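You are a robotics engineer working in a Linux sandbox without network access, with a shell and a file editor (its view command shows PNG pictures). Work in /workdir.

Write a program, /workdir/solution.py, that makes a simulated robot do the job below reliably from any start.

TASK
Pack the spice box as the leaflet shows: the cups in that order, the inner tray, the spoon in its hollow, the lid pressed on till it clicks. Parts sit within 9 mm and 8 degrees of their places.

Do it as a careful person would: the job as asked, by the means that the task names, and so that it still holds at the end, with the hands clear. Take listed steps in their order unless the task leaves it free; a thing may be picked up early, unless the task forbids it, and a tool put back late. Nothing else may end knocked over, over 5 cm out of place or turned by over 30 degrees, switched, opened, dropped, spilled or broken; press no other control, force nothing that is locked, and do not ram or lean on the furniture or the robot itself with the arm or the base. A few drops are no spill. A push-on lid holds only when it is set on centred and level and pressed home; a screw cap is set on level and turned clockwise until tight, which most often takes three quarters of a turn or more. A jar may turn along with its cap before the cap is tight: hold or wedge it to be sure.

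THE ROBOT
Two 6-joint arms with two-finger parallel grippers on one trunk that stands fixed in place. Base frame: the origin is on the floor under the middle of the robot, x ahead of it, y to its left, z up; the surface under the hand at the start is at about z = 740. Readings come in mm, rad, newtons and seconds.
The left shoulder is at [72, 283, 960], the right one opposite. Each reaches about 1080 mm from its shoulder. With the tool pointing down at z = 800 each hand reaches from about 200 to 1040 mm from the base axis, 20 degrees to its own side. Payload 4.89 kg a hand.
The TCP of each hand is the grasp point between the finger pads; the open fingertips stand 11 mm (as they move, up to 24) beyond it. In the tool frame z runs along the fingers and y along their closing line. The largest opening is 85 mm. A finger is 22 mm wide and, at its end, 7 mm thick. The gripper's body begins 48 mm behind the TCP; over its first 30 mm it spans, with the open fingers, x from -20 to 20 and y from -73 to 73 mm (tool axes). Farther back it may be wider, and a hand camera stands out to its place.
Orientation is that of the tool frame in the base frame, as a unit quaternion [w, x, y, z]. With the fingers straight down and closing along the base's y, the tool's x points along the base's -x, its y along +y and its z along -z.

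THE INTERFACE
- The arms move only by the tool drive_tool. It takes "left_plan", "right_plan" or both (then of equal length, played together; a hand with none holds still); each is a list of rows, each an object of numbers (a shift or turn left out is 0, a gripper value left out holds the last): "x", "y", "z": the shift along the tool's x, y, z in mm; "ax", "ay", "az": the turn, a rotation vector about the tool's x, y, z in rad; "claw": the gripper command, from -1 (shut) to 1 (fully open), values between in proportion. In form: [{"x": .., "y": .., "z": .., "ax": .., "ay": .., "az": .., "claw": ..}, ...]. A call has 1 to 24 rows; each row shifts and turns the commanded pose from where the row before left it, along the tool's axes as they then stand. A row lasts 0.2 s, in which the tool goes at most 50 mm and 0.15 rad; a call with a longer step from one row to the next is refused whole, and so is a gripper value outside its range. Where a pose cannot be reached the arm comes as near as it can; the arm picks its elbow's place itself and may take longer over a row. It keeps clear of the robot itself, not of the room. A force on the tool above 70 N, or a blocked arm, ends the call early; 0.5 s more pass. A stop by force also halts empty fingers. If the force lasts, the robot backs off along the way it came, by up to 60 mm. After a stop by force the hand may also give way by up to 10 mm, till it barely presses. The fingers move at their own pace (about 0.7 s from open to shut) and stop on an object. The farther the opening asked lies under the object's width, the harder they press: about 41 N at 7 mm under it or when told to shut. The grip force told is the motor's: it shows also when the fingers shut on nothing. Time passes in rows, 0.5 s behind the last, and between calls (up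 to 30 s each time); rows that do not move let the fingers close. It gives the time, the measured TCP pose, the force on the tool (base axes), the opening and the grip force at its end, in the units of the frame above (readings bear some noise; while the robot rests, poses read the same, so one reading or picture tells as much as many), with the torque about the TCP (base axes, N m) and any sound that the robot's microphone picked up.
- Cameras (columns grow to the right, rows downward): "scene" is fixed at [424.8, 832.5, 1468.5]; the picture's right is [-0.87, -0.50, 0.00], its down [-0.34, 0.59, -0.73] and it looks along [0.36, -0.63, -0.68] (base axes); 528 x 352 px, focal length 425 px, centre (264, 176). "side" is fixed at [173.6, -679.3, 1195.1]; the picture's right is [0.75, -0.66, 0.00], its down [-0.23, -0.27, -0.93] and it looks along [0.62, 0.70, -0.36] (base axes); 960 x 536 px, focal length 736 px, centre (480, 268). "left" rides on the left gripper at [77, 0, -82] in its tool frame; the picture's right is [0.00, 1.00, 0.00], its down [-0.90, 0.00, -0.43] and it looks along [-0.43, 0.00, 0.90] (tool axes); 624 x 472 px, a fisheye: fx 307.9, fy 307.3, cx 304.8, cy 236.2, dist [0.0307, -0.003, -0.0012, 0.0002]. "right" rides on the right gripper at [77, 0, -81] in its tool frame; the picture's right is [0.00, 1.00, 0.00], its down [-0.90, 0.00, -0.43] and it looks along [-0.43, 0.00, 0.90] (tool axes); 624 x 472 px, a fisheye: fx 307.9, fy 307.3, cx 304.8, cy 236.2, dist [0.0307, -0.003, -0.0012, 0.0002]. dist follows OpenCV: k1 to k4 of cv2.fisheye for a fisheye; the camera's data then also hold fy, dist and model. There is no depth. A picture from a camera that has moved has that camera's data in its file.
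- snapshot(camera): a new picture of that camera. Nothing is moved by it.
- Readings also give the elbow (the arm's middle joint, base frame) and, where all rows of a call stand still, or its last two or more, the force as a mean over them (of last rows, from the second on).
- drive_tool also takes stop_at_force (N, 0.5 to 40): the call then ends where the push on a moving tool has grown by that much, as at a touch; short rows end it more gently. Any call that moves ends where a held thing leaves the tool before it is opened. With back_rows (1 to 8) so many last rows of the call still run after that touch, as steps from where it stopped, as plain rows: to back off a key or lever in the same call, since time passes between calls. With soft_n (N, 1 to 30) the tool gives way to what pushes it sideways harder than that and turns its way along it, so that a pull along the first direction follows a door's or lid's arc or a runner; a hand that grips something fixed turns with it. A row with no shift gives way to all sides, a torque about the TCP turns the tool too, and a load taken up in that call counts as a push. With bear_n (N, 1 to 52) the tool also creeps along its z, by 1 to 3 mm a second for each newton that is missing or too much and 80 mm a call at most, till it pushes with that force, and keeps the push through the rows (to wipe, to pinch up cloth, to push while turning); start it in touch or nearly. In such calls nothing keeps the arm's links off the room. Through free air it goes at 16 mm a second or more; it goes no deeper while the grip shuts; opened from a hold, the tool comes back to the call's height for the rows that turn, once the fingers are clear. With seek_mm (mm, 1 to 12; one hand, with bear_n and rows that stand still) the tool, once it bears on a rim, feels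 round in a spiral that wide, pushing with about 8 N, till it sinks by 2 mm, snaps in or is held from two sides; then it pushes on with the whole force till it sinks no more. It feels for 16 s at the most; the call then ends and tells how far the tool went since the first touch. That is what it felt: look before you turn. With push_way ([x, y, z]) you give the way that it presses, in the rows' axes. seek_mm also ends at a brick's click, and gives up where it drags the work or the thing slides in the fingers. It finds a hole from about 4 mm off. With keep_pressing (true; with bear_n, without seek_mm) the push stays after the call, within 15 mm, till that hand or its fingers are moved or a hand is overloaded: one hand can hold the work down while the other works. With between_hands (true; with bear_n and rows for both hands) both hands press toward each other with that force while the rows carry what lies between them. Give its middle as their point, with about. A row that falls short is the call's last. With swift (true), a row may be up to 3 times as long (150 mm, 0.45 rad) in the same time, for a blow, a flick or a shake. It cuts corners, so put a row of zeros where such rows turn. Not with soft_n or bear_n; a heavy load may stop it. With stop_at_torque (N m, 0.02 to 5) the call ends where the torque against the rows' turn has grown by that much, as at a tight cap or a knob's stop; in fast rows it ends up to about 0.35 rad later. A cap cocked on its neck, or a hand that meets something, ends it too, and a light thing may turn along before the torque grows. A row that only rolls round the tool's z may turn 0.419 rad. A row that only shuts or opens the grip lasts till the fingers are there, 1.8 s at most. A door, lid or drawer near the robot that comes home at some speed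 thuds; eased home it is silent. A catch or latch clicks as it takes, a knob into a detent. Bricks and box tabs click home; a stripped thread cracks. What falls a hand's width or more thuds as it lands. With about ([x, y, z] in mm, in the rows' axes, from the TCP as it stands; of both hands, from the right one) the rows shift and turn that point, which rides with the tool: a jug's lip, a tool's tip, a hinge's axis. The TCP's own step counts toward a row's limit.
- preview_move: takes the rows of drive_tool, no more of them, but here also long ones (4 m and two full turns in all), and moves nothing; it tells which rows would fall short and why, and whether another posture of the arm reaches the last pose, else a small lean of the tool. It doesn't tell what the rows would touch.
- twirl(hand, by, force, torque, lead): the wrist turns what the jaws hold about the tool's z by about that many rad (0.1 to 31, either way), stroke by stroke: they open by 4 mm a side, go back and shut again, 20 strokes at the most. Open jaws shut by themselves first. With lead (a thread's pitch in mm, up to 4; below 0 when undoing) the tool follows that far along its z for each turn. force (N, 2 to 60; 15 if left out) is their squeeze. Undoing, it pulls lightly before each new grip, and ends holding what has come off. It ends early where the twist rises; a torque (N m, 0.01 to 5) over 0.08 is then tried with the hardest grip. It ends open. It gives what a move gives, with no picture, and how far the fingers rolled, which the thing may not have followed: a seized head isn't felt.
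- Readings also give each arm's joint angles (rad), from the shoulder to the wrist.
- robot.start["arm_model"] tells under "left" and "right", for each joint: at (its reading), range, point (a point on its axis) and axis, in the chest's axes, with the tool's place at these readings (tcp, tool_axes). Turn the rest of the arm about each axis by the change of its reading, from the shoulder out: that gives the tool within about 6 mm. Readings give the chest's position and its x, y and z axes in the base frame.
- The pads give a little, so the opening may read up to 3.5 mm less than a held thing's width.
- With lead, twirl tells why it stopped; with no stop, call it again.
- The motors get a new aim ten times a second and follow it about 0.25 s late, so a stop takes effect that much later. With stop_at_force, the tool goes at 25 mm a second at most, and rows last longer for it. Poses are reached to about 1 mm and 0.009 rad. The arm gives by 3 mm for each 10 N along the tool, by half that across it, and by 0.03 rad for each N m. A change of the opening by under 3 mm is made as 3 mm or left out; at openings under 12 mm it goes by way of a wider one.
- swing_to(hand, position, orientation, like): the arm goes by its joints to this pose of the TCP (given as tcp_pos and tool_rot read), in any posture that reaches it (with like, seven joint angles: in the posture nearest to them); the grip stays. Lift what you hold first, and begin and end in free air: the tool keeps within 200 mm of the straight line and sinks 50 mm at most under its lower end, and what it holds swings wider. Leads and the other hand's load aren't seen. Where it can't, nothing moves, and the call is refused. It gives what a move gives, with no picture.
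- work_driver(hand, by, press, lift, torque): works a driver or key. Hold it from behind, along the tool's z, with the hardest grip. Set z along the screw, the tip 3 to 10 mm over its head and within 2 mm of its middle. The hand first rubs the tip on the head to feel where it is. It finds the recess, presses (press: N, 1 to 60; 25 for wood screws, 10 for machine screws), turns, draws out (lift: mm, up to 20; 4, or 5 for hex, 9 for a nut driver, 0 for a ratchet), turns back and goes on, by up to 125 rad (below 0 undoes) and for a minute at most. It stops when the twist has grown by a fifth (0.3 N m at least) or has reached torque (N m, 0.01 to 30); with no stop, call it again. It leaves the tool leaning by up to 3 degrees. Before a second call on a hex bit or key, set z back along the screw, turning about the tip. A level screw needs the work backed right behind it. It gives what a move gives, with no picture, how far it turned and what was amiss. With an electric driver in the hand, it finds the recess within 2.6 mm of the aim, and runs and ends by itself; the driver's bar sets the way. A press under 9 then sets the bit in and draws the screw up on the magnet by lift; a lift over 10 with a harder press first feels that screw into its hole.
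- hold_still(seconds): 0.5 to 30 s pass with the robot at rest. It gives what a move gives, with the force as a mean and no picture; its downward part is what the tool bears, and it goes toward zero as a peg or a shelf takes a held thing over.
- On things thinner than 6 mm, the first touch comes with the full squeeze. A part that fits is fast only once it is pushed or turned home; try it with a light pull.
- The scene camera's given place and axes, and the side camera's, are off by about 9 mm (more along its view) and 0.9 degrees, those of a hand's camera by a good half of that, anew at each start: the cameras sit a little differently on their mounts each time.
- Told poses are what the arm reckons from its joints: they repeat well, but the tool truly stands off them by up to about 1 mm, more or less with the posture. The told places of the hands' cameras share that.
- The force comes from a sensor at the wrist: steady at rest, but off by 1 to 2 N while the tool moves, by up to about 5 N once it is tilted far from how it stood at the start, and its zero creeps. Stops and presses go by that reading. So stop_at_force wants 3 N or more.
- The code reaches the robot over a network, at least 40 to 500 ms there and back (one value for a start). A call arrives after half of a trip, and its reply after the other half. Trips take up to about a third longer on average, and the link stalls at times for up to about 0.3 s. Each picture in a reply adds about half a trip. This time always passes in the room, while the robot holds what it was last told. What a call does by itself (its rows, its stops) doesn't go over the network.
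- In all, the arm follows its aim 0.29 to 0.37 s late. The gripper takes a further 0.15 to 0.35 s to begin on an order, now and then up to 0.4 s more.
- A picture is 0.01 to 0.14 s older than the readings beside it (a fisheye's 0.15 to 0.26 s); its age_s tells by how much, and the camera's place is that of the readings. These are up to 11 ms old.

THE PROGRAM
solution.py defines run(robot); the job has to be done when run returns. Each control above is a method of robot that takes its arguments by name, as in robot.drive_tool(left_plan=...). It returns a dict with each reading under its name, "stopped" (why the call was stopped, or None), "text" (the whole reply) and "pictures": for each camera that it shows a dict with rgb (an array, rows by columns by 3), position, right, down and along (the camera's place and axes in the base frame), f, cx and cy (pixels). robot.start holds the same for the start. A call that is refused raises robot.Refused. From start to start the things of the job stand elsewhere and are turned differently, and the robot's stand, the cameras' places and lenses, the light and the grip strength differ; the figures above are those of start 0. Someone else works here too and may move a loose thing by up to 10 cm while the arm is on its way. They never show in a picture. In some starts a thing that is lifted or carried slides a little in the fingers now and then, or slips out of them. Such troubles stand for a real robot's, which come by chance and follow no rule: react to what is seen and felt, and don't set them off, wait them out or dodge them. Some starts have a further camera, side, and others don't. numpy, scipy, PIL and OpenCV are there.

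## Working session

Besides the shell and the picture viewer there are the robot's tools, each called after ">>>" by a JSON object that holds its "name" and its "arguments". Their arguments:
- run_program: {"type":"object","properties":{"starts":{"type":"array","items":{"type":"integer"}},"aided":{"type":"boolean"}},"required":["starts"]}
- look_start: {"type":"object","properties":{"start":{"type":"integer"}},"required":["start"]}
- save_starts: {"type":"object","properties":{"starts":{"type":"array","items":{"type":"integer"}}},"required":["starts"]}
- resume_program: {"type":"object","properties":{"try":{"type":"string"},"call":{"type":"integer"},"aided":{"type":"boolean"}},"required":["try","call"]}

Start 0 reads:
time: 0.0
left_tcp_pos: [510.9, 325.2, 1055.9]
left_tool_rot: [0.0, 0.0, 1.0, 0.0]
left_force: [0.0, 0.0, 0.0]
left_torque: [0.0, 0.0, 0.0]
left_gripper_width: 85.3
left_gripper_force: 0.1
left_joint angles: [-0.089, -0.099, 0.0, 1.888, 1.791, 1.571, -0.089]
left_elbow: [18.7, 408.9, 1383.0]
right_tcp_pos: [544.6, -132.7, 1067.3]
right_tool_rot: [0.0, 0.0, 1.0, 0.0]
right_force: [0.0, 0.0, 0.0]
right_torque: [0.0, 0.0, 0.0]
right_gripper_width: 85.3
right_gripper_force: 0.1
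right_joint angles: [0.295, 0.145, 0.0, 1.607, 1.754, 1.571, 0.295]
right_elbow: [117.1, -394.9, 1381.2]
chest position: [0.1, -0.0, 960.1]
chest axes: [[1.0, -0.0002, 0.0], [0.0002, 1.0, 0.0], [0.0, 0.0, 1.0]]
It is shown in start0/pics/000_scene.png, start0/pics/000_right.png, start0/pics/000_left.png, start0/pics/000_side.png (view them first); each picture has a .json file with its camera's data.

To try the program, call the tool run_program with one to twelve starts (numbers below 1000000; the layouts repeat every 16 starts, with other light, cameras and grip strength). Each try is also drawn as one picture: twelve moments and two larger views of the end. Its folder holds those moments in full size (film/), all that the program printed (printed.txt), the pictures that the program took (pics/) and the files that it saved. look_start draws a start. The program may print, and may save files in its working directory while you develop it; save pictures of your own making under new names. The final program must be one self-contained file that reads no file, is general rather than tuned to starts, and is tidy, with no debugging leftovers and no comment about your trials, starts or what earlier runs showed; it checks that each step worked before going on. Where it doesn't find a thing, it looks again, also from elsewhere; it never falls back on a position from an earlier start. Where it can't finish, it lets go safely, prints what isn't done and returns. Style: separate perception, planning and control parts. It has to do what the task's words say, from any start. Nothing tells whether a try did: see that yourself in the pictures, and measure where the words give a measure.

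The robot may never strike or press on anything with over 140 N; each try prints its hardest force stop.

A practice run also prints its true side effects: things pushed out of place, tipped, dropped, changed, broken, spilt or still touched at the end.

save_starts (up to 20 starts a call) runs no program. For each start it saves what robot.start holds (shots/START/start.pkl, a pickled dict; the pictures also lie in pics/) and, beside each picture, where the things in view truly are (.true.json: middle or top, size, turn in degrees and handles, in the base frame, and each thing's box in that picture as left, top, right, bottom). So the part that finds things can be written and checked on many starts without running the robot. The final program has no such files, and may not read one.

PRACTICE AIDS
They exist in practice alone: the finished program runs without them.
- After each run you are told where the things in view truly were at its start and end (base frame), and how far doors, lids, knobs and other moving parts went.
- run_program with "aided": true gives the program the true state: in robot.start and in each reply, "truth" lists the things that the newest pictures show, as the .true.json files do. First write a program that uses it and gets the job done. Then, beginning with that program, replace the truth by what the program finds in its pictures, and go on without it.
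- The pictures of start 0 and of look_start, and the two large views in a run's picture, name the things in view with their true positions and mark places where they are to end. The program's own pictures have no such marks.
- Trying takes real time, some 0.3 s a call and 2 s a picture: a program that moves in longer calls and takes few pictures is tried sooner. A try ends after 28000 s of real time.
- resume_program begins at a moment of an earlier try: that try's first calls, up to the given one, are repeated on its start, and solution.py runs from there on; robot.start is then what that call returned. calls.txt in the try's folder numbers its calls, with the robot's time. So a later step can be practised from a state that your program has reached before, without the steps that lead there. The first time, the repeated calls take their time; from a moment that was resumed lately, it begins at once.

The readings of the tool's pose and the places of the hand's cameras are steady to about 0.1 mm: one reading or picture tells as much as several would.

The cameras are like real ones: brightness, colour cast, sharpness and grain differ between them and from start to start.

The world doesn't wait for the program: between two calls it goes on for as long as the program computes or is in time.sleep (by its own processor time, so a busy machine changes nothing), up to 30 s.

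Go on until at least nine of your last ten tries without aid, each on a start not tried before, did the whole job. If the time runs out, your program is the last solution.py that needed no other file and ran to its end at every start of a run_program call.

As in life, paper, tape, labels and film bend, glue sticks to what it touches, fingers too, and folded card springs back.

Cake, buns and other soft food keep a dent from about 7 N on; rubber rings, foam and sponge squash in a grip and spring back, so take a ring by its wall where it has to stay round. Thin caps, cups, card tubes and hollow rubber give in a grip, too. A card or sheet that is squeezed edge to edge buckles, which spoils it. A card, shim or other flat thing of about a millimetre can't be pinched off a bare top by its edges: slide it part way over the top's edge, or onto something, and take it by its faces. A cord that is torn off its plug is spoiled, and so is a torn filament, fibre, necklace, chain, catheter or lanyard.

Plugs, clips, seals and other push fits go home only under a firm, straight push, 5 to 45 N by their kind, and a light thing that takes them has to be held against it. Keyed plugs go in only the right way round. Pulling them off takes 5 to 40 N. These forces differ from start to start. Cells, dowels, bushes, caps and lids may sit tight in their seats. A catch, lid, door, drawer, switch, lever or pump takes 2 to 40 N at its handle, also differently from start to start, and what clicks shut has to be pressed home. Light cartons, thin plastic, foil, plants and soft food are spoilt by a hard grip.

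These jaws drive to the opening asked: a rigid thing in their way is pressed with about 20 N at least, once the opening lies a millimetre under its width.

```bash
cd /workdir; ls -laR . | head -50; cat start0/pics/*.json; nproc; python3 -V; pip list 2>/dev/null
```

```text
.:
total 16
drwxr-xr-x  4 agent agent 4096 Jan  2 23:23 .
drwxr-xr-x 22 root  root  4096 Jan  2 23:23 ..
drwxr-xr-x  2 agent agent 4096 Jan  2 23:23 pics
drwxr-xr-x  3 agent agent 4096 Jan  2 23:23 start0

./pics:
total 8
drwxr-xr-x 2 agent agent 4096 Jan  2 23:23 .
drwxr-xr-x 4 agent agent 4096 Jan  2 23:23 ..

./start0:
total 12
drwxr-xr-x 3 agent agent 4096 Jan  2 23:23 .
drwxr-xr-x 4 agent agent 4096 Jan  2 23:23 ..
drwxr-xr-x 2 agent agent 4096 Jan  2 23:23 pics

./start0/pics:
total 1788
drwxr-xr-x 2 agent agent   4096 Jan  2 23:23 .
drwxr-xr-x 3 agent agent   4096 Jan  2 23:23 ..
-rw-r--r-- 1 agent agent    270 Jan  1  1970 000_left.json
-rw-r--r-- 1 agent agent 368468 Jan  1  1970 000_left.png
-rw-r--r-- 1 agent agent    271 Jan  1  1970 000_right.json
-rw-r--r-- 1 agent agent 359080 Jan  1  1970 000_right.png
-rw-r--r-- 1 agent agent    197 Jan  1  1970 000_scene.json
-rw-r--r-- 1 agent agent 288551 Jan  1  1970 000_scene.png
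-rw-r--r-- 1 agent agent    196 Jan  1  1970 000_side.json
-rw-r--r-- 1 agent agent 784213 Jan  1  1970 000_side.png
{"position": [434.5, 326.3, 1137.7], "right": [-0.0002, 1.0, 0.0006], "down": [0.9026, -0.0001, 0.4306], "along": [0.4306, 0.0006, -0.9026], "f": 307.9, "cx": 304.8, "cy": 236.2, "fy": 307.3, "dist": [0.0307, -0.003, -0.0012, 0.0002], "model": "fisheye", "age_s": 0.177}{"position": [467.4, -133.5, 1147.6], "right": [-0.0005, 1.0, 0.0016], "down": [0.9025, -0.0002, 0.4306], "along": [0.4306, 0.0017, -0.9025], "f": 307.9, "cx": 304.8, "cy": 236.2, "fy": 307.3, "dist": [0.0307, -0.003, -0.0012, 0.0002], "model": "fisheye", "age_s": 0.166}{"position": [424.8, 832.5, 1468.5], "right": [-0.8681, -0.4964, 0.0], "down": [-0.3389, 0.5927, -0.7306], "along": [0.3627, -0.6342, -0.6828], "f": 425.4, "cx": 264.0, "cy": 176.0, "age_s": 0.041}{"position": [173.6, -679.3, 1195.1], "right": [0.7528, -0.6583, 0.0], "down": [-0.2343, -0.2679, -0.9345], "along": [0.6152, 0.7035, -0.356], "f": 736.3, "cx": 480.0, "cy": 268.0, "age_s": 0.025}2
Python 3.13.15
```

View /workdir/start0/pics/000_scene.png

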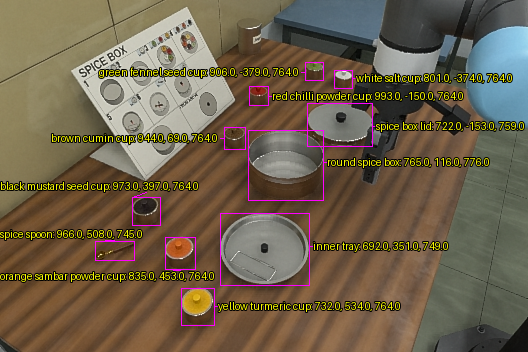

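View /workdir/start0/pics/000_right.png

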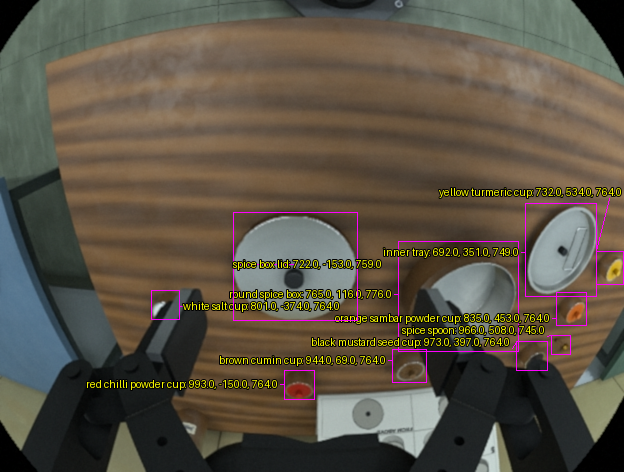

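View /workdir/start0/pics/000_left.png

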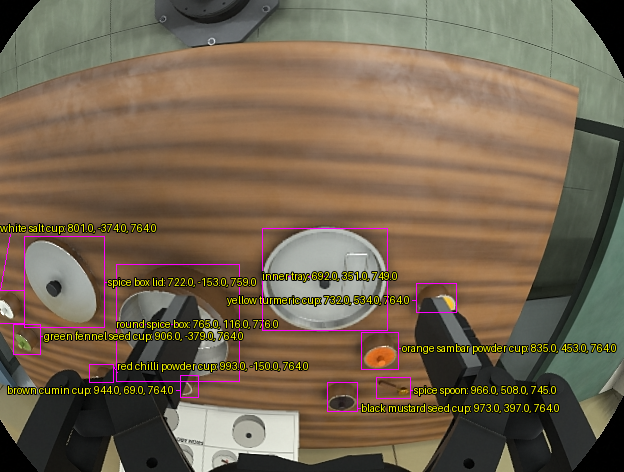

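View /workdir/start0/pics/000_side.png

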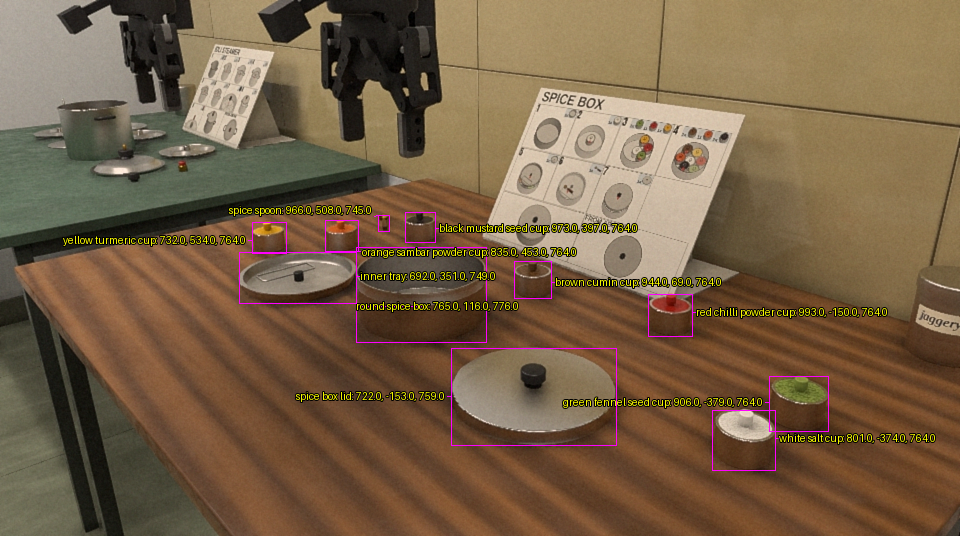

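>>> {"name": "save_starts", "arguments": {"starts": [0,1,2,3,4,5,6,7,8,9,10,11,12,13,14,15]}}

```text
shots/0: start.pkl, pics/000_scene.true.json, pics/000_right.true.json, pics/000_left.true.json, pics/000_side.true.json
shots/1: start.pkl, pics/000_scene.true.json, pics/000_right.true.json, pics/000_left.true.json, pics/000_side.true.json
shots/2: start.pkl, pics/000_scene.true.json, pics/000_right.true.json, pics/000_left.true.json, pics/000_side.true.json
shots/3: start.pkl, pics/000_scene.true.json, pics/000_right.true.json, pics/000_left.true.json, pics/000_side.true.json
shots/4: start.pkl, pics/000_scene.true.json, pics/000_right.true.json, pics/000_left.true.json, pics/000_side.true.json
shots/5: start.pkl, pics/000_scene.true.json, pics/000_right.true.json, pics/000_left.true.json, pics/000_side.true.json
shots/6: start.pkl, pics/000_scene.true.json, pics/000_right.true.json, pics/000_left.true.json, pics/000_side.true.json
shots/7: start.pkl, pics/000_scene.true.json, pics/000_right.true.json, pics/000_left.true.json, pics/000_side.true.json
shots/8: start.pkl, pics/000_scene.true.json, pics/000_right.true.json, pics/000_left.true.json, pics/000_side.true.json
shots/9: start.pkl, pics/000_scene.true.json, pics/000_right.true.json, pics/000_left.true.json, pics/000_side.true.json
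shots/10: start.pkl, pics/000_scene.true.json, pics/000_right.true.json, pics/000_left.true.json, pics/000_side.true.json
shots/11: start.pkl, pics/000_scene.true.json, pics/000_right.true.json, pics/000_left.true.json, pics/000_side.true.json
shots/12: start.pkl, pics/000_scene.true.json, pics/000_right.true.json, pics/000_left.true.json, pics/000_side.true.json
shots/13: start.pkl, pics/000_scene.true.json, pics/000_right.true.json, pics/000_left.true.json, pics/000_side.true.json
shots/14: start.pkl, pics/000_scene.true.json, pics/000_right.true.json, pics/000_left.true.json, pics/000_side.true.json
shots/15: start.pkl, pics/000_scene.true.json, pics/000_right.true.json, pics/000_left.true.json, pics/000_side.true.json
```

```bash
cd /workdir; ls shots/0 shots/0/pics; cat shots/0/pics/000_scene.true.json; python3 -c "
import pickle
d=pickle.load(open('shots/0/start.pkl','rb'))
for k,v in d.items():
    if k=='pictures':
        for c,p in v.items(): print(c,{a:(b if a!='rgb' else b.shape) for a,b in p.items()})
    else: print(k,v)
"; python3 -c "import cv2,scipy,numpy;print(cv2.__version__,scipy.__version__,numpy.__version__)"; python3 -c "import matplotlib"; free -g
```

```text
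shots/0:
pics
start.pkl

shots/0/pics:
000_left.json
000_left.png
000_left.true.json
000_right.json
000_right.png
000_right.true.json
000_scene.json
000_scene.png
000_scene.true.json
000_side.json
000_side.png
000_side.true.json
{"time_s": 0.0, "things": [{"name": "round spice box", "centre": [765.0, 116.0, 776.0], "size": [185.0, 185.0, 72.0], "yaw": -79.0, "tilt": 0, "foot_top_z": [740.0, 812.0], "box": [248, 130, 323, 200]}, {"name": "white salt cup", "centre": [801.0, -374.0, 764.0], "size": [57.0, 57.0, 49.0], "yaw": -177.0, "tilt": 0, "foot_top_z": [740.0, 789.0], "handles": [[801.0, -374.0, 783.0]], "box": [334, 70, 352, 88]}, {"name": "yellow turmeric cup", "centre": [732.0, 534.0, 764.0], "size": [57.0, 57.0, 49.0], "yaw": 99.0, "tilt": 0, "foot_top_z": [740.0, 789.0], "handles": [[732.0, 534.0, 783.0]], "box": [181, 288, 214, 325]}, {"name": "red chilli powder cup", "centre": [993.0, -150.0, 764.0], "size": [57.0, 57.0, 49.0], "yaw": 7.0, "tilt": 0, "foot_top_z": [740.0, 789.0], "handles": [[993.0, -150.0, 783.0]], "box": [249, 86, 268, 105]}, {"name": "green fennel seed cup", "centre": [906.0, -379.0, 764.0], "size": [57.0, 57.0, 49.0], "yaw": -158.0, "tilt": 0, "foot_top_z": [740.0, 789.0], "handles": [[906.0, -379.0, 783.0]], "box": [305, 62, 323, 80]}, {"name": "black mustard seed cup", "centre": [973.0, 397.0, 764.0], "size": [57.0, 57.0, 49.0], "yaw": -67.0, "tilt": 0, "foot_top_z": [740.0, 789.0], "handles": [[973.0, 397.0, 783.0]], "box": [132, 197, 160, 225]}, {"name": "orange sambar powder cup", "centre": [835.0, 453.0, 764.0], "size": [57.0, 57.0, 49.0], "yaw": -172.0, "tilt": 0, "foot_top_z": [740.0, 789.0], "handles": [[835.0, 453.0, 783.0]], "box": [165, 237, 195, 269]}, {"name": "brown cumin cup", "centre": [944.0, 69.0, 764.0], "size": [57.0, 57.0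, 49.0], "yaw": -2.0, "tilt": 0, "foot_top_z": [740.0, 789.0], "handles": [[944.0, 69.0, 783.0]], "box": [224, 127, 245, 149]}, {"name": "inner tray", "centre": [692.0, 351.0, 749.0], "size": [185.0, 185.0, 18.0], "yaw": 179.0, "tilt": 0, "foot_top_z": [740.0, 758.0], "handles": [[692.0, 351.0, 752.0]], "box": [220, 213, 309, 285]}, {"name": "spice spoon", "centre": [966.0, 508.0, 745.0], "size": [80.0, 22.0, 10.0], "yaw": -122.0, "tilt": 0, "foot_top_z": [740.0, 750.0], "box": [95, 241, 134, 260]}, {"name": "spice box lid", "centre": [722.0, -153.0, 759.0], "size": [194.0, 194.0, 38.0], "yaw": -18.0, "tilt": 0, "foot_top_z": [740.0, 778.0], "handles": [[722.0, -153.0, 771.0]], "box": [307, 103, 372, 146]}]}stopped None
text time: 0.0
left_tcp_pos: [510.9, 325.2, 1055.9]
left_tool_rot: [0.0, 0.0, 1.0, 0.0]
left_force: [0.0, 0.0, 0.0]
left_torque: [0.0, 0.0, 0.0]
left_gripper_width: 85.3
left_gripper_force: 0.1
left_joint angles: [-0.089, -0.099, 0.0, 1.888, 1.791, 1.571, -0.089]
left_elbow: [18.7, 408.9, 1383.0]
right_tcp_pos: [544.6, -132.7, 1067.3]
right_tool_rot: [0.0, 0.0, 1.0, 0.0]
right_force: [0.0, 0.0, 0.0]
right_torque: [0.0, 0.0, 0.0]
right_gripper_width: 85.3
right_gripper_force: 0.1
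right_joint angles: [0.295, 0.145, 0.0, 1.607, 1.754, 1.571, 0.295]
right_elbow: [117.1, -394.9, 1381.2]
chest position: [0.1, -0.0, 960.1]
chest axes: [[1.0, -0.0002, 0.0], [0.0002, 1.0, 0.0], [0.0, 0.0, 1.0]]
time 0.0
left_tcp_pos [510.9, 325.2, 1055.9]
left_tool_rot [0.0, 0.0, 1.0, 0.0]
left_force [0.0, 0.0, 0.0]
left_torque [0.0, 0.0, 0.0]
left_gripper_width 85.3
left_gripper_force 0.1
left_joint angles [-0.089, -0.099, 0.0, 1.888, 1.791, 1.571, -0.089]
left_elbow [18.7, 408.9, 1383.0]
right_tcp_pos [544.6, -132.7, 1067.3]
right_tool_rot [0.0, 0.0, 1.0, 0.0]
right_force [0.0, 0.0, 0.0]
right_torque [0.0, 0.0, 0.0]
right_gripper_width 85.3
right_gripper_force 0.1
right_joint angles [0.295, 0.145, 0.0, 1.607, 1.754, 1.571, 0.295]
right_elbow [117.1, -394.9, 1381.2]
chest position [0.1, -0.0, 960.1]
chest axes [[1.0, -0.0002, 0.0], [0.0002, 1.0, 0.0], [0.0, 0.0, 1.0]]
scene {'position': array([ 424.8,  832.5, 1468.5]), 'right': array([-0.8681, -0.4964,  0.    ]), 'down': array([-0.3389,  0.5927, -0.7306]), 'along': array([ 0.3627, -0.6342, -0.6828]), 'f': 425.4, 'cx': 264.0, 'cy': 176.0, 'age_s': 0.041, 'rgb': (352, 528, 3)}
right {'position': array([ 467.4, -133.5, 1147.6]), 'right': array([-5.0e-04,  1.0e+00,  1.6e-03]), 'down': array([ 9.025e-01, -2.000e-04,  4.306e-01]), 'along': array([ 0.4306,  0.0017, -0.9025]), 'f': 307.9, 'cx': 304.8, 'cy': 236.2, 'fy': 307.3, 'dist': array([ 0.0307, -0.003 , -0.0012,  0.0002]), 'model': 'fisheye', 'age_s': 0.166, 'rgb': (472, 624, 3)}
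left {'position': array([ 434.5,  326.3, 1137.7]), 'right': array([-2.e-04,  1.e+00,  6.e-04]), 'down': array([ 9.026e-01, -1.000e-04,  4.306e-01]), 'along': array([ 4.306e-01,  6.000e-04, -9.026e-01]), 'f': 307.9, 'cx': 304.8, 'cy': 236.2, 'fy': 307.3, 'dist': array([ 0.0307, -0.003 , -0.0012,  0.0002]), 'model': 'fisheye', 'age_s': 0.177, 'rgb': (472, 624, 3)}
side {'position': array([ 173.6, -679.3, 1195.1]), 'right': array([ 0.7528, -0.6583,  0.    ]), 'down': array([-0.2343, -0.2679, -0.9345]), 'along': array([ 0.6152,  0.7035, -0.356 ]), 'f': 736.3, 'cx': 480.0, 'cy': 268.0, 'age_s': 0.025, 'rgb': (536, 960, 3)}
arm_model {'left': {'at': [-0.08849, -0.09948, 0.0, 1.88897, 1.79001, 1.57062, -0.08884], 'range': [[-2.96706, 2.96706], [-1.65806, 1.95477], [0.0, 0.0], [0.03491, 2.86234], [-1.15192, 4.76475], [-2.96706, 2.96706], [-3.05433, 3.05433]], 'point': [[60.0, 420.0, 0.0], [72.2, 282.5, 0.0], [72.2, 282.5, 0.0], [18.6, 409.3, 422.9], [399.8, 443.1, 337.8], [411.0, 316.6, 337.8], [510.6, 325.4, 237.8]], 'axis': [[0.0, 0.0, -1.0], [-0.0884, 0.9961, 0.0], [0.0, 0.0, 0.0], [-0.0884, 0.9961, 0.0], [0.0884, -0.9961, 0.0], [0.9961, 0.0884, 0.0004], [-0.0004, 0.0001, 1.0]], 'slides': [False, False, False, False, False, False, False], 'tcp': [510.7, 325.4, 95.8], 'tool_axes': [[-1.0, 0.0004, -0.0004], [0.0004, 1.0, -0.0001], [0.0004, -0.0001, -1.0]]}, 'right': {'at': [0.29514, 0.14521, 0.0, 1.60797, 1.75406, 1.57027, 0.29531], 'range': [[-2.96706, 2.96706], [-1.65806, 1.95477], [0.0, 0.0], [0.03491, 2.86234], [-1.15192, 4.76475], [-2.96706, 2.96706], [-3.05433, 3.05433]], 'point': [[60.0, -420.0, 0.0], [19.9, -288.0, 0.0], [19.9, -288.0, 0.0], [116.8, -395.4, 420.5], [485.7, -283.3, 349.4], [448.7, -161.8, 349.4], [544.5, -132.6, 249.5]], 'axis': [[0.0, 0.0, 1.0], [-0.2908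, 0.9568, 0.0], [0.0, 0.0, 0.0], [-0.2908, 0.9568, 0.0], [0.2908, -0.9568, 0.0], [-0.9568, -0.2908, -0.0008], [0.0006, 0.0007, -1.0]], 'slides': [False, False, False, False, False, False, False], 'tcp': [544.6, -132.5, 107.5], 'tool_axes': [[-1.0, 0.0003, -0.0006], [0.0003, 1.0, 0.0007], [0.0006, 0.0007, -1.0]]}}
4.12.0 1.16.1 2.3.5
               total        used        free      shared  buff/cache   available
Mem:               3           0           3           0           0           3
Swap:              0           0           0Traceback (most recent call last):
  File "<string>", line 1, in <module>
    import matplotlib
ModuleNotFoundError: No module named 'matplotlib'
```

```bash
cd /workdir; mkdir -p v; python3 -c "
from PIL import Image
for cam,n in (('scene',4),):
    ims=[Image.open(f'shots/{i}/pics/000_{cam}.png') for i in range(16)]
    print([i.size for i in ims])
    w,h=ims[0].size
    for part in range(2):
        M=Image.new('RGB',(w*3,h*3))
        for i,im in enumerate(ims[part*8:part*8+8]): M.paste(im,((i%3)*w,(i//3)*h))
        M.save(f'v/{cam}{part}.png')
"
```

```text
[(528, 352), (528, 352), (528, 352), (528, 352), (528, 352), (528, 352), (528, 352), (528, 352), (528, 352), (528, 352), (528, 352), (528, 352), (528, 352), (528, 352), (528, 352), (528, 352)]
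```

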